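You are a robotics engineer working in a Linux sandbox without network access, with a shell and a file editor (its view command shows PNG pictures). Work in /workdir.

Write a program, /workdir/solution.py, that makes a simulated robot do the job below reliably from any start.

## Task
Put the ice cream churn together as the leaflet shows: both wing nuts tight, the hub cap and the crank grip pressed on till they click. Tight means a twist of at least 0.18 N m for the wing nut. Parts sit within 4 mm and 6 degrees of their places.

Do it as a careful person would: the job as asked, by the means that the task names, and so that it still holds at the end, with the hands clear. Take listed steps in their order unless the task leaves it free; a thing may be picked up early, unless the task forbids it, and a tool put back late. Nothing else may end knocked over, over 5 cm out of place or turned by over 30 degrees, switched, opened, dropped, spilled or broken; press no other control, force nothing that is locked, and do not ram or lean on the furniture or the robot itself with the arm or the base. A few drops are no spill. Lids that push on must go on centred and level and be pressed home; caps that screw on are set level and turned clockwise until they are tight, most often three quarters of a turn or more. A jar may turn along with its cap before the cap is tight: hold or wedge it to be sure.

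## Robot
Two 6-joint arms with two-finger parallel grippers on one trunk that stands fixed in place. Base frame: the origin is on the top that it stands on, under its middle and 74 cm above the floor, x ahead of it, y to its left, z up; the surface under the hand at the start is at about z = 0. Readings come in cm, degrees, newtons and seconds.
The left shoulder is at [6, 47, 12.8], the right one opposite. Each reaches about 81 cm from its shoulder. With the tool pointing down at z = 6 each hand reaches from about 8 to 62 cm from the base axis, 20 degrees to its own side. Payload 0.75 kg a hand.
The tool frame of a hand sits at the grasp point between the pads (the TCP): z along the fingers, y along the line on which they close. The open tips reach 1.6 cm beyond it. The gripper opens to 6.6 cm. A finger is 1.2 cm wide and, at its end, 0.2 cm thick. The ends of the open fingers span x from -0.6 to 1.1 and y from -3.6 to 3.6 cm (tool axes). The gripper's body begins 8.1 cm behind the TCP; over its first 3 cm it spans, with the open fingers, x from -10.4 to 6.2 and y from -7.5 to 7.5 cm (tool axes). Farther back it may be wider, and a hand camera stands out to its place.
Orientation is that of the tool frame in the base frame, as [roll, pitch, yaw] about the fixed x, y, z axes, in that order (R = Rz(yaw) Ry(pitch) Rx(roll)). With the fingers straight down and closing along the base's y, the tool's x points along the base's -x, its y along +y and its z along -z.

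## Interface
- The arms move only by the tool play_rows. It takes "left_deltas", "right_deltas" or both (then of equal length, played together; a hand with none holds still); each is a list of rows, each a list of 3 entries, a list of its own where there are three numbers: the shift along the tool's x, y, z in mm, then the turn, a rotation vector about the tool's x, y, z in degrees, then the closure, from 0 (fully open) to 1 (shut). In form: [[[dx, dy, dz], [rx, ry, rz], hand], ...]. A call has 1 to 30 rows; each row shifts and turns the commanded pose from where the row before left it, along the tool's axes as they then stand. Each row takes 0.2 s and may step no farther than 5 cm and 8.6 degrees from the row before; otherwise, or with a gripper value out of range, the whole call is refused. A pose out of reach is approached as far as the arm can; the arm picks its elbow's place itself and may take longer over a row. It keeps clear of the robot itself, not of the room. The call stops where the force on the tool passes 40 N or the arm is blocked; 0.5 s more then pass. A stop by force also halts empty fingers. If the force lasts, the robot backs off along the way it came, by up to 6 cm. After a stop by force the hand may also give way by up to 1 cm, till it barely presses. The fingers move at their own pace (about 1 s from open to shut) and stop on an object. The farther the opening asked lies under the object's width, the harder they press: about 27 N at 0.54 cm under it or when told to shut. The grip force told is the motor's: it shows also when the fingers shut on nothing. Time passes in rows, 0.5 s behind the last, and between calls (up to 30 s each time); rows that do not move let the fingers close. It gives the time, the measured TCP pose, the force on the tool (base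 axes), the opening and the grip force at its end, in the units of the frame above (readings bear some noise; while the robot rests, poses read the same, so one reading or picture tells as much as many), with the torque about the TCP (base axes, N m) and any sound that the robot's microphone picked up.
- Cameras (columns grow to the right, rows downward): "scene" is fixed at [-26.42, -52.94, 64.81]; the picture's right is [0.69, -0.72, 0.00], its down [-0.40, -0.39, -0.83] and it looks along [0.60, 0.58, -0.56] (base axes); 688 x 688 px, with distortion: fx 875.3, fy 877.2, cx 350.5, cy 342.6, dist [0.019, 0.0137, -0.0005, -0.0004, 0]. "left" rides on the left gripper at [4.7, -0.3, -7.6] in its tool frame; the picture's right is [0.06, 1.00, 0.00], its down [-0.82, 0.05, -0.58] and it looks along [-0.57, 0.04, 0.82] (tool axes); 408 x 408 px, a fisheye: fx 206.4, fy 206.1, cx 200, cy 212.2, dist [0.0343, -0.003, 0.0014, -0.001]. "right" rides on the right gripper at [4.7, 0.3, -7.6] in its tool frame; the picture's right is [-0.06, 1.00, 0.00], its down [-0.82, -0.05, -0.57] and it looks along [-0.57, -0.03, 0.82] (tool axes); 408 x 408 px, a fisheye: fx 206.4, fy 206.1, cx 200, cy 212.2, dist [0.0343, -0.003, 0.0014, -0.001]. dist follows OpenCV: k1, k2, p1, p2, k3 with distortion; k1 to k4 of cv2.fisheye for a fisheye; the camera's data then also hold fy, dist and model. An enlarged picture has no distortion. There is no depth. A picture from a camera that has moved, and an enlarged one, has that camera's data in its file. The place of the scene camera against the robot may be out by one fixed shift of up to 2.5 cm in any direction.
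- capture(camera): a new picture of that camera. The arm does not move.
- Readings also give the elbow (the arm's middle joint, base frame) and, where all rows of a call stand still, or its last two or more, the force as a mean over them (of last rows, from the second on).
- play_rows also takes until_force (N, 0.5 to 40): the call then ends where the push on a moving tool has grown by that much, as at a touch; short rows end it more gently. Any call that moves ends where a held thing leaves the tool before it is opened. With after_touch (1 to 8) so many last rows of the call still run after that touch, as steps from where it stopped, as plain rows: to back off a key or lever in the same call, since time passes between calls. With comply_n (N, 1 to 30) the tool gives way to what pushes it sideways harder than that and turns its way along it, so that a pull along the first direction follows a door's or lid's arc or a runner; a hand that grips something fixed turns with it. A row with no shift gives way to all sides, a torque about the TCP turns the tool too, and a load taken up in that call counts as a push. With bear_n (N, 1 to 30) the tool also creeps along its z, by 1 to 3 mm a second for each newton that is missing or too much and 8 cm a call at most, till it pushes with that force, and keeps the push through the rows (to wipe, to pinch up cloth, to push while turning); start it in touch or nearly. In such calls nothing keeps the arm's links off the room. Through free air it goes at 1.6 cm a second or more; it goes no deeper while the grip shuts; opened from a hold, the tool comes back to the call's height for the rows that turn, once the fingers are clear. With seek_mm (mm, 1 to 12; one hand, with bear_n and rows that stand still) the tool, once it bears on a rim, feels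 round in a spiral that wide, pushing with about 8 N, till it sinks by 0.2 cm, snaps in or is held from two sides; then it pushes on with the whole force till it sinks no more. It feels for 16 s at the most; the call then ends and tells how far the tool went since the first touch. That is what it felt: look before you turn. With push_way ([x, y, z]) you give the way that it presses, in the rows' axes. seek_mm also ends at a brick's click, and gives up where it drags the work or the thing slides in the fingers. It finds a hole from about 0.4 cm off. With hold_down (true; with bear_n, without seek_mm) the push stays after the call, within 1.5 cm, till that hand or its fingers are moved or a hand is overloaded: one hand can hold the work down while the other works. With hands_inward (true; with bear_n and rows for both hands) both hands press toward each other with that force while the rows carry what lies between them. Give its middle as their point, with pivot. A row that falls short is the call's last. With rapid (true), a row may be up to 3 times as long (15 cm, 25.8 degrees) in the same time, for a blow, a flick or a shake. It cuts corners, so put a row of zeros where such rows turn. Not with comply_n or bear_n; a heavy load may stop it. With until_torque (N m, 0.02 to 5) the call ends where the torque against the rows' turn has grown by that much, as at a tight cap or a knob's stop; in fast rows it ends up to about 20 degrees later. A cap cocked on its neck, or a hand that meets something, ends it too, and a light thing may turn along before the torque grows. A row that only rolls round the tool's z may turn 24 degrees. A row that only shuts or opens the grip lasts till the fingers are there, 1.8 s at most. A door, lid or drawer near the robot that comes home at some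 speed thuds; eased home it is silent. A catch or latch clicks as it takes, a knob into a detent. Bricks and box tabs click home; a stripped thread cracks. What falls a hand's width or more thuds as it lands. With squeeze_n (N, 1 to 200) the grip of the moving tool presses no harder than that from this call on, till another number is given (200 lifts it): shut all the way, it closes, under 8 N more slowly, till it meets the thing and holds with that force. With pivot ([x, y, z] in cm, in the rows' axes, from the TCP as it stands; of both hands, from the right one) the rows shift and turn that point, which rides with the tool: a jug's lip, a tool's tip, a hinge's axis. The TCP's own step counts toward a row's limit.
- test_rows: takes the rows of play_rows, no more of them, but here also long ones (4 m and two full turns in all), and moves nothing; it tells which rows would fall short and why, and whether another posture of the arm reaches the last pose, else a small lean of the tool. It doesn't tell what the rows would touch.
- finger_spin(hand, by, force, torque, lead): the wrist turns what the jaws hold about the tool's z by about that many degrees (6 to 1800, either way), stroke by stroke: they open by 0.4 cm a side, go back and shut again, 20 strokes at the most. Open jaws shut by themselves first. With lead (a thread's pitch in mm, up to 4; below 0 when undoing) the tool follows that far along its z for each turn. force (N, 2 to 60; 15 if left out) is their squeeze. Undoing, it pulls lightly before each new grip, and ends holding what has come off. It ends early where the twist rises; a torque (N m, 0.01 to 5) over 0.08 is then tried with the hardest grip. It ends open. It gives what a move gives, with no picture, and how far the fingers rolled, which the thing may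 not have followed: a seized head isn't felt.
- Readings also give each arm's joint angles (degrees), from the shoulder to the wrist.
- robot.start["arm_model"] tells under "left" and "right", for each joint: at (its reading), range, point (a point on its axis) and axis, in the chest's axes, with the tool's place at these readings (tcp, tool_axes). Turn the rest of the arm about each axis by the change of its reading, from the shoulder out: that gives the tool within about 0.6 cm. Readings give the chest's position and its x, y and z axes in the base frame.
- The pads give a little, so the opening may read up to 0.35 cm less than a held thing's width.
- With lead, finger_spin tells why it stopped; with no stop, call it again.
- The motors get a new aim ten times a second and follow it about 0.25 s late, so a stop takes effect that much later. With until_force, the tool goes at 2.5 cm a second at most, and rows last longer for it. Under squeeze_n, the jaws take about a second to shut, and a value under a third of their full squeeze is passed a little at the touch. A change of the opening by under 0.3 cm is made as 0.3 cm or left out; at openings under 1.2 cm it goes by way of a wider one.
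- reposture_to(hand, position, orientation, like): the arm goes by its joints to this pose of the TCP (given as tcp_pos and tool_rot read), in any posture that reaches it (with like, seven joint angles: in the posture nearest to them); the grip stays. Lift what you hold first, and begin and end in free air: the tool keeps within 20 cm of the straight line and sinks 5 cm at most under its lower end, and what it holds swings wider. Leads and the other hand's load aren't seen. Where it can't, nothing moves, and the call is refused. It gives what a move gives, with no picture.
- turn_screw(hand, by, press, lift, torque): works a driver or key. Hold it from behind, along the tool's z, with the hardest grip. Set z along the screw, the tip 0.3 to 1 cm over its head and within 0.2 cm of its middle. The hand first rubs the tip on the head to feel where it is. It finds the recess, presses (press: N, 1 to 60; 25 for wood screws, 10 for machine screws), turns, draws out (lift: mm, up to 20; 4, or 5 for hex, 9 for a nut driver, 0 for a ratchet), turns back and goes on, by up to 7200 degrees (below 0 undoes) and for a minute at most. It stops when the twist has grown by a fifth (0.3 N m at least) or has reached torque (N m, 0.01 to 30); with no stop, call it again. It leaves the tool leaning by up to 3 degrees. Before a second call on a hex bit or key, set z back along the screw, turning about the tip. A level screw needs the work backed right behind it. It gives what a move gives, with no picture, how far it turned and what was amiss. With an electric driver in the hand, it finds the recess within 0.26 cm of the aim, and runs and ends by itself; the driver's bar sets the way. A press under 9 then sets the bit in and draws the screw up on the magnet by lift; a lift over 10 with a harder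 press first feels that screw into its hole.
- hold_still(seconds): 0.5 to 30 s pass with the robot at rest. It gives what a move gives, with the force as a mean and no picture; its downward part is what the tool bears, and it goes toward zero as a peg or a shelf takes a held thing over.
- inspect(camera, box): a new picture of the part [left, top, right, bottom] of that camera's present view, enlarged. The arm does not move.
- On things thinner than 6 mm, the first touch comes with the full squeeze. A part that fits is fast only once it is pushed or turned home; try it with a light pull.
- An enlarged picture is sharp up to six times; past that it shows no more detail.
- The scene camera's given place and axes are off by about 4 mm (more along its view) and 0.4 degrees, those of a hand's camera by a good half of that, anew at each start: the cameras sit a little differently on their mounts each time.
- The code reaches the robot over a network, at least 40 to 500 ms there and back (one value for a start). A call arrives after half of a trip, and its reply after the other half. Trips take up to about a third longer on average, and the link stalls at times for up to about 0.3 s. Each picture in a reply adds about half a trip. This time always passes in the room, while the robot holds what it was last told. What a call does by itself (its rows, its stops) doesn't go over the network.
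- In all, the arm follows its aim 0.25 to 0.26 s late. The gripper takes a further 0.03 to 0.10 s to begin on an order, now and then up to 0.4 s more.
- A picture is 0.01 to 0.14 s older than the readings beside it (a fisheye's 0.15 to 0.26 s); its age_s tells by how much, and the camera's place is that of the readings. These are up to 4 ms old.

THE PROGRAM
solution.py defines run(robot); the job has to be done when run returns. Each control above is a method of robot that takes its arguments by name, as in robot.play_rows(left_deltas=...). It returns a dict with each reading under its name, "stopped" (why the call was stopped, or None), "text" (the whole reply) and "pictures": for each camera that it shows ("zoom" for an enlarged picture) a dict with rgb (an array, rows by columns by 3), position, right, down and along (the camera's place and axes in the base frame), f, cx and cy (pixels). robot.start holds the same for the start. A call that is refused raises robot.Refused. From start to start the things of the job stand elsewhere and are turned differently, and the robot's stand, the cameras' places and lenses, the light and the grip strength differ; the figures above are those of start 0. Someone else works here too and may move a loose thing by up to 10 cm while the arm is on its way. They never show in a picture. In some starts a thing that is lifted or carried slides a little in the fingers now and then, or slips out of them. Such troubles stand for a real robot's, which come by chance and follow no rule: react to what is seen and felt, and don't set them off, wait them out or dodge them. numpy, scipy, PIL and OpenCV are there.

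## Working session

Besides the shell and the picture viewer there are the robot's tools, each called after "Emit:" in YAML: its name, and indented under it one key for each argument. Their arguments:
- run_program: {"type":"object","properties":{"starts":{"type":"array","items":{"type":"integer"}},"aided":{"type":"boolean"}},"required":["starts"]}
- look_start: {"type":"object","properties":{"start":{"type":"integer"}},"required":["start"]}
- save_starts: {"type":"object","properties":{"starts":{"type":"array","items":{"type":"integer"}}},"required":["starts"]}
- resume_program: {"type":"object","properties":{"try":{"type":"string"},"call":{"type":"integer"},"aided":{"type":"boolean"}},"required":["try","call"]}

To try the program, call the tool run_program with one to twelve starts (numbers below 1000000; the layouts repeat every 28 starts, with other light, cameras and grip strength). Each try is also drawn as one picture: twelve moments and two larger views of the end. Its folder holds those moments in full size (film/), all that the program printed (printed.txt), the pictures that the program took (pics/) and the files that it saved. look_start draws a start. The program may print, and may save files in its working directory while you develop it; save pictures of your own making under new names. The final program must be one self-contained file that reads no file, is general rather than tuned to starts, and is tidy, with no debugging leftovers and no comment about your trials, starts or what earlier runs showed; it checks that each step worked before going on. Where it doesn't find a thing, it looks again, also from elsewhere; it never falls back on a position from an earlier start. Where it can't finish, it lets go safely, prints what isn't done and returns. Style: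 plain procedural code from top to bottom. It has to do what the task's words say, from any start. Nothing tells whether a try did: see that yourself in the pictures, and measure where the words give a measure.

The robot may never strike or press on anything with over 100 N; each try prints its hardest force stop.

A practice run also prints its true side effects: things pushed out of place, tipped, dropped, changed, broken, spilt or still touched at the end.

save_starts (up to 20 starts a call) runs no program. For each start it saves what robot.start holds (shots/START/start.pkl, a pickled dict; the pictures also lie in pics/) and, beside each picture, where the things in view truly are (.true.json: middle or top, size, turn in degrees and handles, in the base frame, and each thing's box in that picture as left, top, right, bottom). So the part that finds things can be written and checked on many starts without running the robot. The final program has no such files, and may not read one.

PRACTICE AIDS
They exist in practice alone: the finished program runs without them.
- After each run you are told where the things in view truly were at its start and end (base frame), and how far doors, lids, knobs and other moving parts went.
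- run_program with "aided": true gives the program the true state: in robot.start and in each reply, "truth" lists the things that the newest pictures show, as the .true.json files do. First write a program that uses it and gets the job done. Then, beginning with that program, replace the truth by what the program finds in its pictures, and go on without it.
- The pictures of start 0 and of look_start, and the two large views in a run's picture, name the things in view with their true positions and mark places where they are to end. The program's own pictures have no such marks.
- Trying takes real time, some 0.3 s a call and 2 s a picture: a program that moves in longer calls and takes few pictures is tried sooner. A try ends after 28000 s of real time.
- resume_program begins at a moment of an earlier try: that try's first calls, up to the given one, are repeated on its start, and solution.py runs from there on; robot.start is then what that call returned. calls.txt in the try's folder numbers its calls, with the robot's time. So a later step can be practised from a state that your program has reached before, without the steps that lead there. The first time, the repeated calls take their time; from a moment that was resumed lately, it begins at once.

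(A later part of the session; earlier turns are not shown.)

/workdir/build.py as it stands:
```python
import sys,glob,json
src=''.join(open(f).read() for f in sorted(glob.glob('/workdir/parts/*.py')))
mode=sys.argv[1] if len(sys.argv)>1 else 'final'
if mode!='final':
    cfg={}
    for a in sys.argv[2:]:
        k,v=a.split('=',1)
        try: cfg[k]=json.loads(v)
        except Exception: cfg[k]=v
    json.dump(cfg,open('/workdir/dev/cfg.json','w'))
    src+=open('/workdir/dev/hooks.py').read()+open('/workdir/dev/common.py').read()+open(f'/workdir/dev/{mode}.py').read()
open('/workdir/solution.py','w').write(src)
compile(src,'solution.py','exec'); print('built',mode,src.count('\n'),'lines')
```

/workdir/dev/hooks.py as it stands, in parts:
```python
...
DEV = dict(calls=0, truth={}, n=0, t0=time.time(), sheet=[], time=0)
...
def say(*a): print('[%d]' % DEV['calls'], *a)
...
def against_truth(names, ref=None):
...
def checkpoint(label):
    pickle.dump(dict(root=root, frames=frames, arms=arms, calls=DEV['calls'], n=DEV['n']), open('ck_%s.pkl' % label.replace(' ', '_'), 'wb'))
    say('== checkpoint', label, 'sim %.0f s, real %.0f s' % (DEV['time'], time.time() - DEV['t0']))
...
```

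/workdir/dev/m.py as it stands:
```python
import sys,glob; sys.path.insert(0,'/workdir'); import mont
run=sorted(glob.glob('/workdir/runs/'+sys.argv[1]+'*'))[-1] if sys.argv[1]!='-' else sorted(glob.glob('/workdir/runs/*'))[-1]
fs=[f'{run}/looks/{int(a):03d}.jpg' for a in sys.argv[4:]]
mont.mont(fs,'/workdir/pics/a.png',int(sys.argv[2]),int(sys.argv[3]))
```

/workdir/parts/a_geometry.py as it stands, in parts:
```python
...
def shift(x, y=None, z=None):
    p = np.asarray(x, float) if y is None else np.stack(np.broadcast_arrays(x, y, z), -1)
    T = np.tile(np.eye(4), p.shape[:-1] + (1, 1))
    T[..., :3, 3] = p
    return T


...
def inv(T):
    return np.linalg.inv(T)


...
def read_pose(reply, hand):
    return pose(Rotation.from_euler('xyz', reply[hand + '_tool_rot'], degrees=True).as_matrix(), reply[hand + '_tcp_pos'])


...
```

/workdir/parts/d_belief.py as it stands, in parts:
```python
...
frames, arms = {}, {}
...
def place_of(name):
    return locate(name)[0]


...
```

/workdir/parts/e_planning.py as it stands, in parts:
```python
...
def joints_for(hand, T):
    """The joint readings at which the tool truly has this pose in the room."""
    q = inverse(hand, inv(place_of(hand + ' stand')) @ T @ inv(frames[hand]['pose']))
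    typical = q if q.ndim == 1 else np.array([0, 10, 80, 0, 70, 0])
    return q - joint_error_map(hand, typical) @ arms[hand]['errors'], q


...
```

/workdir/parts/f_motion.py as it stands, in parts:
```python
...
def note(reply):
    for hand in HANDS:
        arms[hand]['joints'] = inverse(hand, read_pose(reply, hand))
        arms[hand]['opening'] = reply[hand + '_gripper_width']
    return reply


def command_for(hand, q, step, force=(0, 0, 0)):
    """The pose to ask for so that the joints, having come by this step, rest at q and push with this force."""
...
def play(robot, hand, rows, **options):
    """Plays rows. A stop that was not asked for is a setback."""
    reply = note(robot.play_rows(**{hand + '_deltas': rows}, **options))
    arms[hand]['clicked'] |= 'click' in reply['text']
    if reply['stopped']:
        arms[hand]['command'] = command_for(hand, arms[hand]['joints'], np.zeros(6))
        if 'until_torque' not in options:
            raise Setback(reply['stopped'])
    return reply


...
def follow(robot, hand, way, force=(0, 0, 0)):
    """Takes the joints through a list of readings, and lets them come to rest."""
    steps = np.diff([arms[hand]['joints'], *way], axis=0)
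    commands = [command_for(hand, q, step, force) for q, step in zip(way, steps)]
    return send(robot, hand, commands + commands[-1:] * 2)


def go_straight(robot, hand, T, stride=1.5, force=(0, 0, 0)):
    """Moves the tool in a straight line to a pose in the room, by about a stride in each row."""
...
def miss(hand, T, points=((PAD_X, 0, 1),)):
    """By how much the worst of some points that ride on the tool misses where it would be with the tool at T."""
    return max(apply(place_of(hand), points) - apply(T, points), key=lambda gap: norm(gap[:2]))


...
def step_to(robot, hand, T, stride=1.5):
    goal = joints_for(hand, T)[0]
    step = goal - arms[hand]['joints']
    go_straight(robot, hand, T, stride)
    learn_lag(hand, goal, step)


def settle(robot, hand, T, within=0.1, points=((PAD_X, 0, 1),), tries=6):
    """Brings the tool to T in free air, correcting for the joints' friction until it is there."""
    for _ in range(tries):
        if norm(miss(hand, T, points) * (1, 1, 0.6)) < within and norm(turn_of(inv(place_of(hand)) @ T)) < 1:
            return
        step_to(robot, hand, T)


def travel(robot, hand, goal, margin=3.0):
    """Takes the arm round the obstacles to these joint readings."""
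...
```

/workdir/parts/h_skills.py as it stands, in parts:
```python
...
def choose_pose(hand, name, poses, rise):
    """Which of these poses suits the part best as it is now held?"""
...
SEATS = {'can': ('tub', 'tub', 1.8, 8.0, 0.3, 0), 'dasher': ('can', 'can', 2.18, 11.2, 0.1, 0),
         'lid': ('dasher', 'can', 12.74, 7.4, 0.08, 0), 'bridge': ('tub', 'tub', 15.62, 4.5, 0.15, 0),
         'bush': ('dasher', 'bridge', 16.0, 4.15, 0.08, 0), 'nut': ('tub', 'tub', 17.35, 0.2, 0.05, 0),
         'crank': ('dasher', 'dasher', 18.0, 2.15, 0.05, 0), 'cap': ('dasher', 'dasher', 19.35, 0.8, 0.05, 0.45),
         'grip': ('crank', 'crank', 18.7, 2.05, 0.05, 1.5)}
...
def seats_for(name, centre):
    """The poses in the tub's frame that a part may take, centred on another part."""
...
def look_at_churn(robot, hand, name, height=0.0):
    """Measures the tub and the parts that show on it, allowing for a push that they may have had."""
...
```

```bash
cd /workdir; cut -c1-170 $(ls -d runs/* | tail -1)/log.txt
```

```text
[596]   pic 1 right camera f206 tub 0.77 bridge 0.83 dasher 0.69 bush 0.76 first nut 0.72
[596]   pic 2 right camera f787 tub 0.70 bridge 0.84 first nut 0.60
[596]   pic 3 scene f5104 tub 0.61 bridge 0.78 dasher 0.69 first nut 0.69 bush 0.80
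[596] plan second nut right 52.0 4.005264359321203 None 0.12465596199035645
[603]   pic 4 right camera f206 second nut 0.65
[603]   pic 5 right camera f749 second nut 0.69
[603]   pic 6 scene f5253 
[606]   pic 7 right camera f206 second nut 0.62
[606]   pic 8 right camera f619 second nut 0.69
[616]   pic 9 right camera f206 second nut 0.70
[616]   pic 10 right camera f770 second nut 0.67
[616]   pic 11 scene f5257 
[616]    truth second nut [30.1, -31.1, 4.9] yaw -150.0 tilt 90 | belief-truth [-0.    0.02  0.05] yaw 30 tilt 89.9
[616] in hand vs plan [ 0.05 -0.09 -0.03] [-4.37  0.3  -0.65] open 3.5
[616] == checkpoint second nut taken sim 758 s, real 137 s
[622]   pic 12 right camera f206 tub 0.77 bridge 0.82 dasher 0.79 second nut 0.70 bush 0.82
[622]   pic 13 right camera f493 bridge 0.78 second nut 0.69
[622]   pic 14 scene f5242 bridge 0.82 dasher 0.74 bush 0.81
[626]    lined [ 0.04 -0.01 -0.08]
[627]    sink -0.05 [-0.06  0.05  0.26] [0.49, -1.15, 5.66]
[627]   stopped at 0.20897717063054772
[627]    truth second nut [19.6, 11.6, 18.5] yaw -162.0 tilt 5 | belief-truth [-0.07 -0.03  0.05] yaw 22 tilt 0.4
[632]   pic 15 right camera f206 tub 0.75 bridge 0.82 dasher 0.74 second nut 0.67 bush 0.84
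[632]   pic 16 right camera f488 bridge 0.81 second nut 0.67
[632]   pic 17 scene f5287 bridge 0.82 dasher 0.76 second nut 0.78 bush 0.80
[636]    lined [-0.    0.03 -0.02]
[637]    sink -0.05 [-0.07  0.03  0.12] [-0.78, -3.43, 4.55]
[638]    sink -0.30 [-0.07  0.05  0.37] [0.26, -2.4, 7.31]
[638]   stopped at 0.06874451892104788
[638]    truth second nut [19.6, 11.5, 18.4] yaw -162.0 tilt 0 | belief-truth [-0.07  0.08  0.01] yaw 21 tilt 0.3
[644]   pic 18 right camera f206 tub 0.78 bridge 0.76 dasher 0.70 bush 0.81 second nut 0.70
[644]   pic 19 right camera f720 bridge 0.79 second nut 0.70
[644]   pic 20 scene f5249 bridge 0.82 dasher 0.75 bush 0.78 second nut 0.73
[644] rel [-8.13 -0.03 17.41] 0.287278977597378
[644]    truth second nut [19.6, 11.5, 18.4] yaw -162.0 tilt 0 | belief-truth [-0.   -0.05 -0.  ] yaw 18 tilt 0.2
[644] == checkpoint second nut on sim 790 s, real 177 s
[644] stance left (np.float64(-69.26278618109252), 0) -110
[653]   pic 21 left camera f206 tub 0.75 bridge 0.67 dasher 0.70 bush 0.79 second nut 0.61
[653]   pic 22 left camera f571 tub 0.69 bridge 0.76 second nut 0.69
[653]   pic 23 scene f5249 bridge 0.79 dasher 0.76 second nut 0.74 bush 0.83
[653]   nut z 17.39305442272043
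[653]    truth second nut [19.6, 11.5, 18.4] yaw -162.0 tilt 0 | belief-truth [-0.01 -0.01 -0.02] yaw 18 tilt 0.3
[658]   stroke 0 -87.13612572808955 109.19146891318657 0.0500907559189269
[664]   pic 24 left camera f206 tub 0.72 bridge 0.74 dasher 0.69 bush 0.77 second nut 0.67
[664]   pic 25 left camera f599 bridge 0.75 second nut 0.64
[664]   pic 26 scene f5249 bridge 0.79 dasher 0.76 second nut 0.71 bush 0.82
[664]   nut z 17.355128294780055
[664]    truth second nut [19.6, 11.5, 18.3] yaw 46.0 tilt 0 | belief-truth [-0.06 -0.    0.04] yaw -134 tilt 0.5
[668]   stroke 1 -115.05707934922569 109.2955038580161 0.05008131603119394
[674]   stroke 2 -110.70450268903656 109.38488801229022 0.030401272539775027
[682]   stroke 3 -110.6151119025483 109.69151613705695 0.010067877703188404
[688]   pic 27 left camera f206 tub 0.72 bridge 0.72 dasher 0.70 bush 0.75 second nut 0.69
[688]   pic 28 left camera f569 bridge 0.77 second nut 0.64
[688]   pic 29 scene f5287 bridge 0.80 dasher 0.75 second nut 0.69 bush 0.82
[688]   nut z 17.21463155006131
[688]    truth second nut [19.6, 11.5, 18.2] yaw -130.0 tilt 0 | belief-truth [-0.16  0.01  0.  ] yaw 50 tilt 0.6
[692]   stroke 4 -119.64733474506724 109.77125184947242 -0.009980307033326254
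[698]   stroke 5 -110.2286740600173 109.25702624202744 0.03927605046181551
[704]   stroke 6 -110.74298272681642 109.66195816873204 0.03861327198362878
[710]   pic 30 left camera f206 tub 0.72 bridge 0.68 dasher 0.68 bush 0.77 second nut 0.69
[710]   pic 31 left camera f624 bridge 0.74 second nut 0.65
[710]   pic 32 scene f5242 bridge 0.80 dasher 0.75 second nut 0.71 bush 0.83
[710]   nut z 17.06051231634533
[710]    truth second nut [19.5, 11.6, 18.0] yaw 45.0 tilt 0 | belief-truth [-0.05 -0.06  0.05] yaw -135 tilt 0.8
[713]   stroke 7 -114.0721152724926 109.0094323750654 0.010103210273827871
[720]   stroke 8 -110.99052070440982 109.71808672119839 0.02985600208738804
[728]   stroke 9 -110.28189773628864 109.33968945705519 0.02960488501920616
[734]   pic 33 left camera f206 tub 0.72 bridge 0.68 dasher 0.72 bush 0.78 second nut 0.69
[734]   pic 34 left camera f577 bridge 0.76 second nut 0.64
[734]   pic 35 scene f5249 bridge 0.81 dasher 0.74 second nut 0.71 bush 0.81
[734]   nut z 16.920417950936585
[734]    truth second nut [19.5, 11.6, 17.9] yaw -130.0 tilt 0 | belief-truth [-0.02 -0.06  0.01] yaw 50 tilt 0.8
[738]   stroke 10 -119.32071660481625 109.61890206724942 0.029506801608884393
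[744]   pic 36 left camera f206 tub 0.72 bridge 0.72 dasher 0.74 bush 0.76 second nut 0.68
[744]   pic 37 left camera f611 bridge 0.77 second nut 0.62
[744]   pic 38 scene f5249 bridge 0.80 dasher 0.74 second nut 0.69 bush 0.81
[744]   nut z 16.85804568622082
[744]    truth second nut [19.5, 11.6, 17.8] yaw 49.0 tilt 0 | belief-truth [ 0.03 -0.06  0.05] yaw -132 tilt 0.9
[748]   stroke 11 -117.68041005752742 109.32263309149828 0.02965935436456106
[754]   pic 39 left camera f206 tub 0.73 bridge 0.68 dasher 0.71 bush 0.79 second nut 0.72
[754]   pic 40 left camera f570 bridge 0.76 second nut 0.65
[754]   pic 41 scene f5249 bridge 0.82 dasher 0.74 second nut 0.70 bush 0.82
[754]   nut z 16.818310189824672
[754]    truth second nut [19.5, 11.6, 17.8] yaw -130.0 tilt 0 | belief-truth [-0.05  0.07  0.01] yaw 50 tilt 0.9
[758] play_rows stopped: stopped in row 12 (left hand): the torque grew by the amount asked; the commanded pose is now the measured one ['stopped in row 12 (left hand): t
[758]   stroke 12 -119.1281572732351 -37.62996022095529 0.019967716007373876
[764]   pic 42 left camera f206 tub 0.74 bridge 0.67 dasher 0.70 bush 0.80 second nut 0.66
[764]   pic 43 left camera f581 tub 0.59 bridge 0.78 second nut 0.69
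[764]   pic 44 scene f5245 bridge 0.82 dasher 0.76 second nut 0.73 bush 0.82
[764]   nut z 16.8020761546969
[764]    truth second nut [19.5, 11.6, 17.8] yaw -167.0 tilt 0 | belief-truth [-0.05  0.08 -0.01] yaw 13 tilt 1.0
[767] play_rows stopped: stopped in row 8 (left hand): the torque grew by the amount asked; the commanded pose is now the measured one ['stopped in row 8 (left hand): the
[767]   stroke 13 -82.27586566173198 -34.27353259119457 0.0002198079297159243
[773]   pic 45 left camera f206 tub 0.74 bridge 0.67 dasher 0.69 bush 0.76 second nut 0.66
[773]   pic 46 left camera f568 tub 0.55 bridge 0.78 second nut 0.70
[773]   pic 47 scene f5245 bridge 0.83 dasher 0.75 second nut 0.73 bush 0.79
[773]   nut z 16.80005252118488
[773]    truth second nut [19.4, 11.7, 17.8] yaw -171.0 tilt 0 | belief-truth [-0.05  0.09 -0.01] yaw 9 tilt 1.0
[776] play_rows stopped: stopped in row 8 (left hand): the torque grew by the amount asked; the commanded pose is now the measured one ['stopped in row 8 (left hand): the
[776]   stroke 14 -77.8663487604158 -30.392135238673912 0.009969551701543717
[782]   pic 48 left camera f206 tub 0.70 bridge 0.70 dasher 0.73 bush 0.78 second nut 0.65
[782]   pic 49 left camera f573 tub 0.63 bridge 0.78 second nut 0.71
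[782]   pic 50 scene f5245 bridge 0.83 dasher 0.77 second nut 0.69 bush 0.81
[782]   nut z 16.79838498410622
[782]    truth second nut [19.4, 11.7, 17.8] yaw -174.0 tilt 0 | belief-truth [-0.07  0.09 -0.01] yaw 5 tilt 1.0
[786] play_rows stopped: stopped in row 9 (left hand): the torque grew by the amount asked; the commanded pose is now the measured one ['stopped in row 9 (left hand): the
[786]   stroke 15 -74.74721386369151 -23.682314654897546 0.040312926825598915
[792]   pic 51 left camera f206 tub 0.69 bridge 0.71 dasher 0.70 bush 0.78 second nut 0.65
[792]   pic 52 left camera f568 tub 0.59 bridge 0.78 second nut 0.70
[792]   pic 53 scene f5245 bridge 0.82 dasher 0.76 second nut 0.71 bush 0.79
[792]   nut z 16.795827392545498
[792]    truth second nut [19.4, 11.7, 17.8] yaw -178.0 tilt 0 | belief-truth [-0.09  0.09 -0.02] yaw 2 tilt 1.0
[797] play_rows stopped: stopped in row 9 (left hand): the torque grew by the amount asked; the commanded pose is now the measured one ['stopped in row 9 (left hand): the
[797]   stroke 16 -71.1739096477088 -21.633123919430577 -0.009883427272185483
[803]   pic 54 left camera f206 tub 0.69 bridge 0.65 dasher 0.73 bush 0.77 second nut 0.66
[803]   pic 55 left camera f561 tub 0.53 bridge 0.77 second nut 0.69
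[803]   pic 56 scene f5245 bridge 0.82 dasher 0.74 second nut 0.71 bush 0.80
[803]   nut z 16.800518379611812
[803]    truth second nut [19.4, 11.7, 17.8] yaw 177.0 tilt 0 | belief-truth [-0.1   0.09 -0.01] yaw -3 tilt 1.1
[807] play_rows stopped: stopped in row 9 (left hand): the torque grew by the amount asked; the commanded pose is now the measured one ['stopped in row 9 (left hand): the
[807]   stroke 17 -65.94207586686122 -15.260906977023772 -0.029700535089887712
[813]   pic 57 left camera f206 tub 0.68 bridge 0.66 bush 0.77 second nut 0.68
[813]   pic 58 left camera f562 tub 0.54 bridge 0.76 second nut 0.67
[813]   pic 59 scene f5245 bridge 0.83 dasher 0.76 second nut 0.71 bush 0.79
[813]   nut z 16.805830439320935
[813]    truth second nut [19.4, 11.7, 17.8] yaw 172.0 tilt 0 | belief-truth [-0.08  0.08 -0.01] yaw -9 tilt 1.1
[816] play_rows stopped: stopped in row 8 (left hand): the torque grew by the amount asked; the commanded pose is now the measured one ['stopped in row 8 (left hand): the
[816]   stroke 18 -60.63755205569083 -12.962832918293685 0.029870189190728796
[822]   pic 60 left camera f206 tub 0.66 bridge 0.66 bush 0.77 second nut 0.67
[822]   pic 61 left camera f573 tub 0.55 bridge 0.76 second nut 0.65
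[822]   pic 62 scene f5245 bridge 0.83 dasher 0.75 second nut 0.75 bush 0.79
[822]   nut z 16.804071072502172
[822]    truth second nut [19.5, 11.7, 17.8] yaw 169.0 tilt 0 | belief-truth [-0.08 -0.03 -0.01] yaw -12 tilt 1.1
[825] play_rows stopped: stopped in row 8 (left hand): the torque grew by the amount asked; the commanded pose is now the measured one ['stopped in row 8 (left hand): the
[825]   stroke 19 -57.478715786482496 -9.0762987712109 -3.140667840714125e-05
[831]   pic 63 left camera f206 tub 0.69 bridge 0.65 bush 0.72 second nut 0.67
[831]   pic 64 left camera f570 tub 0.60 bridge 0.77 second nut 0.64
[831]   pic 65 scene f5245 bridge 0.82 dasher 0.75 second nut 0.74 bush 0.79
[831]   nut z 16.80096205272546
[831]    truth second nut [19.5, 11.7, 17.8] yaw 165.0 tilt 0 | belief-truth [-0.03  0.07 -0.01] yaw -15 tilt 1.1
[834] play_rows stopped: stopped in row 9 (left hand): the torque grew by the amount asked; the commanded pose is now the measured one ['stopped in row 9 (left hand): the
[834]   stroke 20 -54.1371379284011 -6.035938347648564 0.28003328735480354
[835]     more -6.818910222796935 0.5495492866473434
[838] == checkpoint second nut tight sim 1069 s, real 441 s
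[838] plan crank left 9.999999999999996 2.56452004610644 None 0.16130995750427246
[845]   pic 66 left camera f206 tub 0.64 block 0.72 crank 0.76
[845]   pic 67 left camera f751 crank 0.66
[845]   pic 68 scene f5238 tub 0.27 bridge 0.30 block 0.68 crank 0.67
[848]   pic 69 left camera f206 tub 0.60 crank 0.75
[848]   pic 70 left camera f636 crank 0.66
[861]   pic 71 left camera f206 crank 0.77
[861]   pic 72 left camera f469 crank 0.70
[861]   pic 73 scene f5234 crank 0.59
[861]    truth crank [34.0, 7.2, 5.0] yaw -80.0 tilt 1 | belief-truth [-0.04  0.04 -0.01] yaw -80 tilt 0.7
[861] in hand vs plan [-0.07  0.01 -0.18] [-0.48 -0.09 -2.34] open 2.21
[861] == checkpoint crank taken sim 1091 s, real 459 s
[868]   pic 74 left camera f206 tub 0.75 bridge 0.81 dasher 0.73 crank 0.73 bush 0.75 second nut 0.65
[868]   pic 75 left camera f540 tub 0.77 bridge 0.81 dasher 0.73 bush 0.73 crank 0.71 first nut 0.74
[868]   pic 76 scene f5242 bridge 0.81 dasher 0.76 crank 0.61 second nut 0.68 bush 0.81
[872]    lined [-0.1   0.03  0.02]
[877]    lined [-0.11  0.03  0.06]
[882]    lined [-0.01 -0.03 -0.03]
[883]    sink 1.75 [-0.01  0.02  0.14] [0.27, -1.34, 1.45]
[884]    sink 1.15 [0.03 0.01 0.13] [0.3, -1.55, 1.27]
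[885]    sink 0.55 [ 0.01  0.1  -0.09] [0.56, -2.45, 1.09]
[886]    sink -0.05 [0.02 0.08 0.01] [0.18, -0.27, 2.39]
[887]    sink -0.30 [0.03 0.02 0.23] [-0.59, 2.42, 10.94]
[887]   stopped at -0.06766784058821002
[887]    truth crank [18.1, 1.0, 19.4] yaw -98.0 tilt 0 | belief-truth [ 0.04  0.15 -0.06] yaw -97 tilt 0.1
[893]   pic 77 left camera f206 tub 0.77 bridge 0.78 dasher 0.76 crank 0.61 bush 0.74 second nut 0.68 first nut 0.59
[893]   pic 78 left camera f743 tub 0.65 bridge 0.78 dasher 0.75 bush 0.78 crank 0.67
[893]   pic 79 scene f5249 tub 0.71 bridge 0.80 crank 0.63 second nut 0.71 bush 0.83 first nut 0.67
[893] rel [ 0.03 -0.02 18.11] 5.4455750580815545
[893]    truth crank [18.1, 1.0, 19.3] yaw -98.0 tilt 6 | belief-truth [-0.08  0.04 -0.02] yaw -98 tilt 5.4
[893] == checkpoint crank on sim 1131 s, real 506 s
[893] plan cap right 20.00000000000001 2.948948740255414 None 0.24598050117492676
[901]   pic 80 right camera f206 cap 0.70
[901]   pic 81 right camera f728 cap 0.72
[901]   pic 82 scene f5257 cap 0.77
[904]   pic 83 right camera f206 cap 0.74
[904]   pic 84 right camera f624 cap 0.73
[914]   pic 85 right camera f206 cap 0.76
[914]   pic 86 right camera f1088 cap 0.77
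[914]   pic 87 scene f5253 
[914]    truth cap [45.9, -20.8, 4.8] yaw 79.0 tilt 0 | belief-truth [-0.03 -0.01  0.07] yaw 33 tilt 0.5
[914] in hand vs plan [-0.06  0.    0.06] [-0.09  0.25  0.15] open 1.8
[914] == checkpoint cap taken sim 1162 s, real 527 s
[919]   pic 88 right camera f206 tub 0.80 bridge 0.84 dasher 0.78 crank 0.69 cap 0.72 bush 0.75 second nut 0.68
[919]   pic 89 right camera f533 tub 0.64 bridge 0.85 dasher 0.73 crank 0.77 bush 0.80 second nut 0.71 cap 0.76
[919]   pic 90 scene f5249 bridge 0.79 crank 0.64 second nut 0.72 bush 0.82 cap 0.79
[923]    lined [ 0.05  0.14 -0.17]
[928]    lined [0.   0.06 0.24]
[933]    lined [0.08 0.04 0.12]
[938]    lined [0.   0.12 0.25]
[940]    sink 0.40 [0.05 0.08 0.34] [0.78, 2.77, 5.7]
[940]   stopped at 0.7394240194921992
[940]    truth cap [18.5, 3.5, 20.9] yaw 128.0 tilt 1 | belief-truth [-0.07  0.01  0.04] yaw 82 tilt 0.3
[944]   pic 91 right camera f206 tub 0.79 bridge 0.83 dasher 0.81 crank 0.71 cap 0.71 bush 0.74 second nut 0.66
[944]   pic 92 right camera f529 tub 0.63 bridge 0.85 crank 0.79 bush 0.82 second nut 0.71 cap 0.76
[944]   pic 93 scene f5238 bridge 0.81 crank 0.65 bush 0.83 second nut 0.71 cap 0.78
[948]    lined [ 0.06 -0.07  0.22]
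[953]    lined [0.09 0.07 0.34]
[958]    lined [0.04 0.01 0.18]
[959]    sink 0.34 [0.03 0.04 0.4 ] [1.03, 3.61, 4.03]
[959]   stopped at 0.7344256390170579
[959]    truth cap [18.5, 3.5, 20.9] yaw 128.0 tilt 1 | belief-truth [-0.09 -0.04  0.04] yaw 82 tilt 0.6
[963]   pic 94 right camera f206 tub 0.79 bridge 0.83 crank 0.71 cap 0.72 bush 0.75 second nut 0.62
[963]   pic 95 right camera f529 tub 0.66 bridge 0.85 crank 0.79 bush 0.82 second nut 0.71 cap 0.77
[963]   pic 96 scene f5238 bridge 0.82 crank 0.65 bush 0.83 second nut 0.71 cap 0.80
[967]    lined [0.05 0.14 0.43]
[972]    lined [ 0.1   0.07 -0.03]
[977]    lined [-0.04  0.17  0.21]
[982]    lined [-0.03  0.04  0.04]
[984]    sink 0.33 [-0.    0.07 -0.03] [0.71, 4.02, 1.57]
[985]    sink -0.05 [0.02 0.05 0.12] [1.17, 4.86, 2.53]
[986]    sink -0.30 [0.04 0.06 0.38] [1.21, 4.9, 2.8]
[986]   stopped at 0.08426017222252541
[986]    truth cap [18.5, 3.4, 20.3] yaw 128.0 tilt 1 | belief-truth [-0.09  0.01 -0.02] yaw 82 tilt 0.3
[987]    press 8 [-0.05 -0.1  -0.02] [1.4, 7.27, 10.86]
[988]    press 13 [-0.07 -0.14 -0.03] [0.67, 2.58, 14.27]
[989]    press 18 [-0.1  -0.24 -0.21] [0.29, 2.16, 17.74]
[990]    press 23 [-0.13 -0.4  -0.38] [2.83, 12.2, 20.17]
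[991] play_rows stopped: None ['heard: snap'] {}
[991]    press 27 [-0.12 -0.33 -0.52] [2.26, 9.77, 32.23]
[992] play_rows stopped: stopped in row 2 (right hand): the force on the tool passed its limit at 43 N (the readings are from after the stop); the commanded pose is now t
Traceback (most recent call last):
  File "solution.py", line 1504, in run
    main(robot)
    ~~~~^^^^^^^
  File "solution.py", line 1525, in main
    if name not in fitted(): xfit(robot,name)
                             ~~~~^^^^^^^^^^^^
  File "solution.py", line 1516, in xfit
    if stop is None: put_on(robot,hand,name)
                     ~~~~~~^^^^^^^^^^^^^^^^^
  File "solution.py", line 1333, in put_on
    press(robot, hand)
    ~~~~~^^^^^^^^^^^^^
  File "solution.py", line 1300, in press
    r = go_straight(robot, hand, shift(0, 0, min(miss(hand, T)[2], 0) - 0.1) @ T, force=(0, 0, -force))
  File "solution.py", line 1029, in go_straight
    return follow(robot, hand, way, force)
  File "solution.py", line 1019, in follow
    return send(robot, hand, commands + commands[-1:] * 2)
  File "solution.py", line 1011, in send
    reply = play(robot, hand, rows[first:first + 30])
  File "solution.py", line 997, in play
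    raise Setback(reply['stopped'])
<run_path>.Setback: stopped in row 2 (right hand): the force on the tool passed its limit at 43 N (the readings are from after the stop); the commanded pose is now the me
[992] == checkpoint end sim 1262 s, real 650 s
```

```bash
cd /workdir; grep -h "stopped in row" runs/025_start0/log.txt | sed -n '1p;$p' | cut -c1-600; python dev/m.py 025 3 500 17 79 90 89 77 68
```

```text
[758] play_rows stopped: stopped in row 12 (left hand): the torque grew by the amount asked; the commanded pose is now the measured one ['stopped in row 12 (left hand): the torque grew by the amount asked; the commanded pose is now the measured one'] {}
<run_path>.Setback: stopped in row 2 (right hand): the force on the tool passed its limit at 43 N (the readings are from after the stop); the commanded pose is now the measured one
```

View /workdir/pics/a.png

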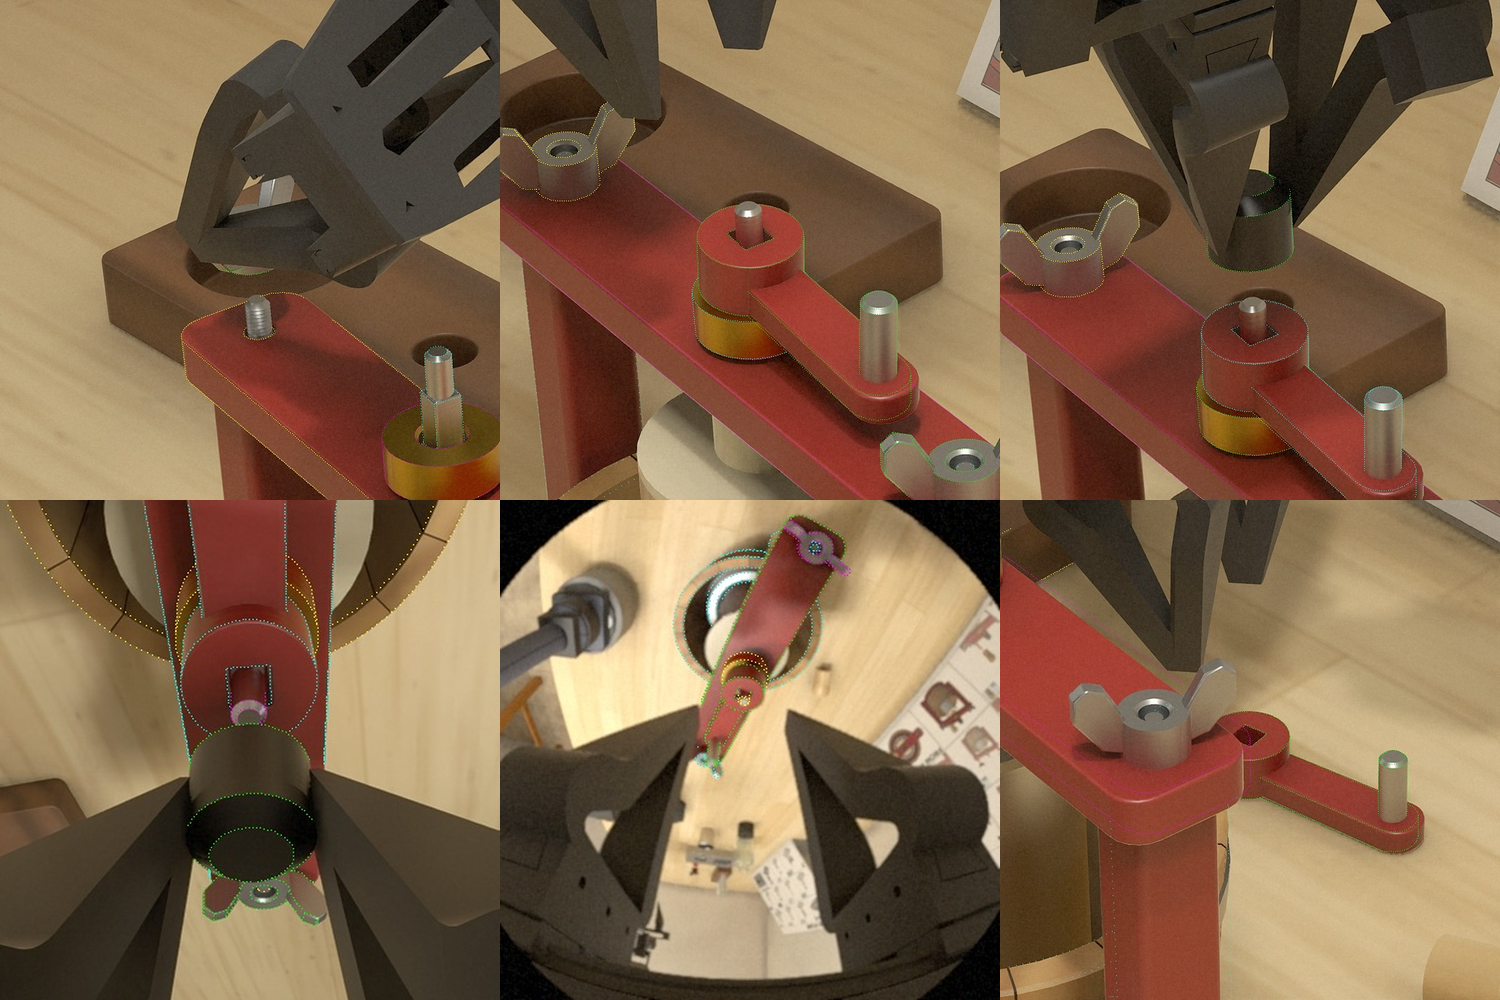

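```bash
cd /workdir; python - <<'E'
s=open('parts/f_motion.py').read()
s=s.replace("arms[hand]['command'] = command_for(hand, arms[hand]['joints'], np.zeros(6))\n        if 'until","arms[hand]['command'] = read_pose(reply, hand)\n        if 'until")
s=s.replace("'click' in reply['text']","any(sound in reply['text'] for sound in ('click', 'snap'))")
open('parts/f_motion.py','w').write(s)
E
cat > dev/x8.py <<'E'
def main(robot):
    name,hand='cap','right'
    guide, base, _, height, within, snap = SEATS[name]
    k = choose_pose(hand, name, place_of('tub') @ seats_for(name, base), height + 2)
    def tool(h,x=0,y=0): return place_of('tub')@shift(x,y,h)@seats_for(name,base)[k]@inv(frames[name]['pose'])
    travel(robot, hand, joints_for(hand, tool(height + 2))[0])
    for trial in range(8):
        a=trial*2.4; x,y=0.17*np.cos(a),0.17*np.sin(a)
        settle(robot, hand, tool(height + 1.2), 0.2, tries=3)
        look_at_churn(robot, hand, name)
        for above in (0.8,0.4): step_to(robot,hand,tool(height+above,x,y),0.3)
        r=go_straight(robot,hand,tool(height-0.3,x,y),0.2)
        say('TRIAL',trial,'at',miss(hand,tool(0)),r[hand+'_mean force'])
        if trial%2==0:
            t=np.linspace(0,1,28)
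            way=[joints_for(hand,tool(height-0.05,x+0.25*u**0.7*np.cos(u*19),y+0.25*u**0.7*np.sin(u*19)))[0] for u in t]
            r=follow(robot,hand,way,(0,0,-4))
        else:
            d=place_of(hand)[:3,:3].T@np.array([0,0,-1.])
            r=note(robot.play_rows(right_deltas=[[[0,0,0],[0,0,0],1.0]]*3,bear_n=6,seek_mm=4,push_way=d.tolist()))
            arms[hand]['command']=command_for(hand,arms[hand]['joints'],np.zeros(6))
        say('  AFTER',miss(hand,tool(0)),r[hand+'_ft_force'],DEV['time']); robot.capture(camera=hand); against_truth(['cap','tub'])
        step_to(robot,hand,shift(0,0,1.5)@place_of(hand),0.5)
    checkpoint('trials')
E
python build.py x8 resume=/workdir/runs/025_start0/ck_cap_taken.pkl
```

```text
built x8 1531 lines
```

Emit:
resume_program:
  try: "025_start0"
  call: 914
  aided: true

```text
start 0: the program ran to its end; ended at 1342 s after 90 calls; force stops 0; side effects: ch cap is still touched; picture: runs/026_start0/film.png
truly, at the start (base frame, cm): churn tub middle [18.2, 3.6, 8.8], turned -101.0 degrees; freezer can middle [18.9, 22.7, 5.8], turned 106.0 degrees; dasher middle [21.3, 32.6, 9.0], turned 75.0 degrees; can lid middle [32.7, 47.0, 1.2], turned 127.0 degrees; churn bridge middle [30.9, -17.5, 0.6], turned -90.0 degrees; brass bush middle [42.4, -5.4, 1.1], turned 62.0 degrees; churn crank middle [34.3, 7.0, 1.4], turned -81.0 degrees; wing nut middle [10.4, -13.3, 0.8], turned 101.0 degrees; wing nut middle [29.9, -31.1, 0.8], turned -150.0 degrees; hub cap middle [46.0, -20.8, 0.9], turned 79.0 degrees; crank grip middle [30.8, -3.4, 1.2], turned 109.0 degrees; dasher block middle [36.8, 29.5, 1.2], turned -90.0 degrees; ice cream churn leaflet middle [56.8, 7.0, 13.3], turned -93.0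 degrees; pump collar middle [32.8, -49.0, 1.7], turned -90.0 degrees
truly, at the end (base frame, cm): churn tub middle [18.7, 3.6, 8.8], turned -95.0 degrees; freezer can middle [18.8, 3.6, 7.6], turned 98.0 degrees; dasher middle [18.7, 3.5, 11.2], turned 91.0 degrees; can lid middle [18.8, 3.5, 13.9], turned 54.0 degrees; churn bridge middle [18.7, 3.5, 16.2], turned -95.0 degrees; brass bush middle [18.7, 3.5, 17.0], turned 99.0 degrees; wing nut middle [18.1, -4.6, 17.8], turned -25.0 degrees; wing nut middle [19.4, 11.8, 17.8], turned 157.0 degrees; hub cap middle [17.5, 4.7, 21.3], turned 131.0 degrees; crank grip middle [30.8, -3.4, 1.2], turned 109.0 degrees; dasher block middle [36.8, 29.5, 1.2], turned -90.0 degrees; ice cream churn leaflet middle [56.8, 7.0, 13.3], turned -93.0 degrees
```

```bash
cd /workdir; grep -v ' pic ' $(ls -d runs/* | tail -1)/log.txt | cut -c1-330
```

```text
[922] TRIAL 0 at [-0.04 -0.07  0.6 ] [0.86, 3.65, 1.14]
[923]   AFTER [-0.06 -0.23  0.08] [1.9, 11.3, 3.9] 1185.1
[924]    truth cap [18.7, 3.4, 20.3] yaw 131.0 tilt 0 | belief-truth [-0.08 -0.13  0.02] yaw 85 tilt 0.7
[924]    truth tub [18.8, 3.6, 8.8] yaw -95.0 tilt 0 | belief-truth [-0.11 -0.02  0.04] yaw -95 tilt 0.1
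[933] TRIAL 1 at [0.17 0.18 0.93] [1.39, 4.9, 3.18]
[934] play_rows stopped: stopped in row 3 (right hand): it sank and bears again, or is held from two sides; the commanded pose is now the measured one ['the right tool went since the first touch: [-0.17, -0.14, -0.86]', 'stopped in row 3 (right hand): it sank and bears again, or is held from two sides; the commanded pose is now 
[934]   AFTER [-0.    0.09  0.06] [-1.5, -3.4, -1.0] 1204.3
[935]    truth cap [18.8, 3.6, 20.2] yaw 130.0 tilt 0 | belief-truth [-0.16 -0.01  0.11] yaw 85 tilt 2.0
[935]    truth tub [18.8, 3.6, 8.8] yaw -95.0 tilt 0 | belief-truth [-0.11 -0.01  0.04] yaw -95 tilt 0.1
[943] TRIAL 2 at [-0.05  0.06  0.71] [0.75, 2.51, 2.35]
[944]   AFTER [-0.07 -0.19  0.08] [3.4, 11.3, 3.5] 1220.7
[945]    truth cap [18.7, 3.4, 20.3] yaw 130.0 tilt 0 | belief-truth [-0.12 -0.06  0.02] yaw 85 tilt 0.8
[945]    truth tub [18.8, 3.6, 8.8] yaw -95.0 tilt 0 | belief-truth [-0.1   0.03  0.04] yaw -95 tilt 0.1
[953] TRIAL 3 at [ 0.04 -0.12  0.5 ] [0.69, 2.5, 2.46]
[954] play_rows stopped: None ['the right tool went since the first touch: [-0.19, -0.67, 0.07]'] {}
[954]   AFTER [-0.11 -0.71  0.16] [2.8, 11.2, 9.0] 1247.6
[955]    truth cap [18.6, 2.9, 20.4] yaw 131.0 tilt 2 | belief-truth [-0.07 -0.1   0.01] yaw 85 tilt 1.7
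[955]    truth tub [18.7, 3.4, 8.9] yaw -95.0 tilt 1 | belief-truth [-0.    0.2  -0.06] yaw -95 tilt 0.1
[965] TRIAL 4 at [-0.05  0.01  0.17] [-0.07, -0.56, 1.77]
[966]   AFTER [-0.07 -0.15  0.04] [1.6, 7.9, 4.6] 1266.9
[967]    truth cap [18.7, 3.4, 20.3] yaw 131.0 tilt 0 | belief-truth [-0.13 -0.07 -0.02] yaw 85 tilt 0.6
[967]    truth tub [18.8, 3.6, 8.8] yaw -95.0 tilt 0 | belief-truth [-0.1  -0.02  0.04] yaw -95 tilt 0.1
[977] TRIAL 5 at [-0.06 -0.18  0.26] [1.36, 4.93, 2.02]
[978] play_rows stopped: None ['the right tool went since the first touch: [-0.16, -0.56, 0.07]'] {}
[978]   AFTER [-0.18 -0.65  0.15] [4.2, 3.4, 4.3] 1295.9
[979]    truth cap [18.6, 2.9, 20.4] yaw 130.0 tilt 2 | belief-truth [-0.15 -0.05 -0.  ] yaw 84 tilt 1.4
[979]    truth tub [18.7, 3.4, 8.9] yaw -95.0 tilt 1 | belief-truth [-0.    0.19 -0.06] yaw -95 tilt 0.1
[989] TRIAL 6 at [-0.32  0.18  0.87] [0.87, 3.81, 4.79]
[990]   AFTER [-0.48 -0.24  0.88] [1.0, 6.5, 6.3] 1315.4
[991]    truth cap [18.2, 3.3, 21.1] yaw 132.0 tilt 1 | belief-truth [-0.1  -0.02  0.03] yaw 86 tilt 0.1
[991]    truth tub [18.7, 3.6, 8.8] yaw -95.0 tilt 0 | belief-truth [-0.02 -0.01  0.04] yaw -95 tilt 0.1
[1001] TRIAL 7 at [-0.61  0.3   0.87] [0.99, 3.45, 6.59]
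[1002] play_rows stopped: stopped in row 3 (right hand): it sank and bears again, or is held from two sides; the commanded pose is now the measured one ['the right tool went since the first touch: [-0.63, 0.91, -1.07]', 'stopped in row 3 (right hand): it sank and bears again, or is held from two sides; the commanded pose is now 
[1002]   AFTER [-1.21  1.25 -0.19] [0.4, -1.1, 0.1] 1339.8
[1003]    truth cap [17.5, 4.8, 20.0] yaw 131.0 tilt 4 | belief-truth [-0.11 -0.06  0.06] yaw 85 tilt 1.7
[1003]    truth tub [18.7, 3.6, 8.8] yaw -95.0 tilt 0 | belief-truth [-0.02 -0.01  0.04] yaw -95 tilt 0.1
[1004] == checkpoint trials sim 1342 s, real 663 s
[1004] == checkpoint end sim 1342 s, real 663 s
```

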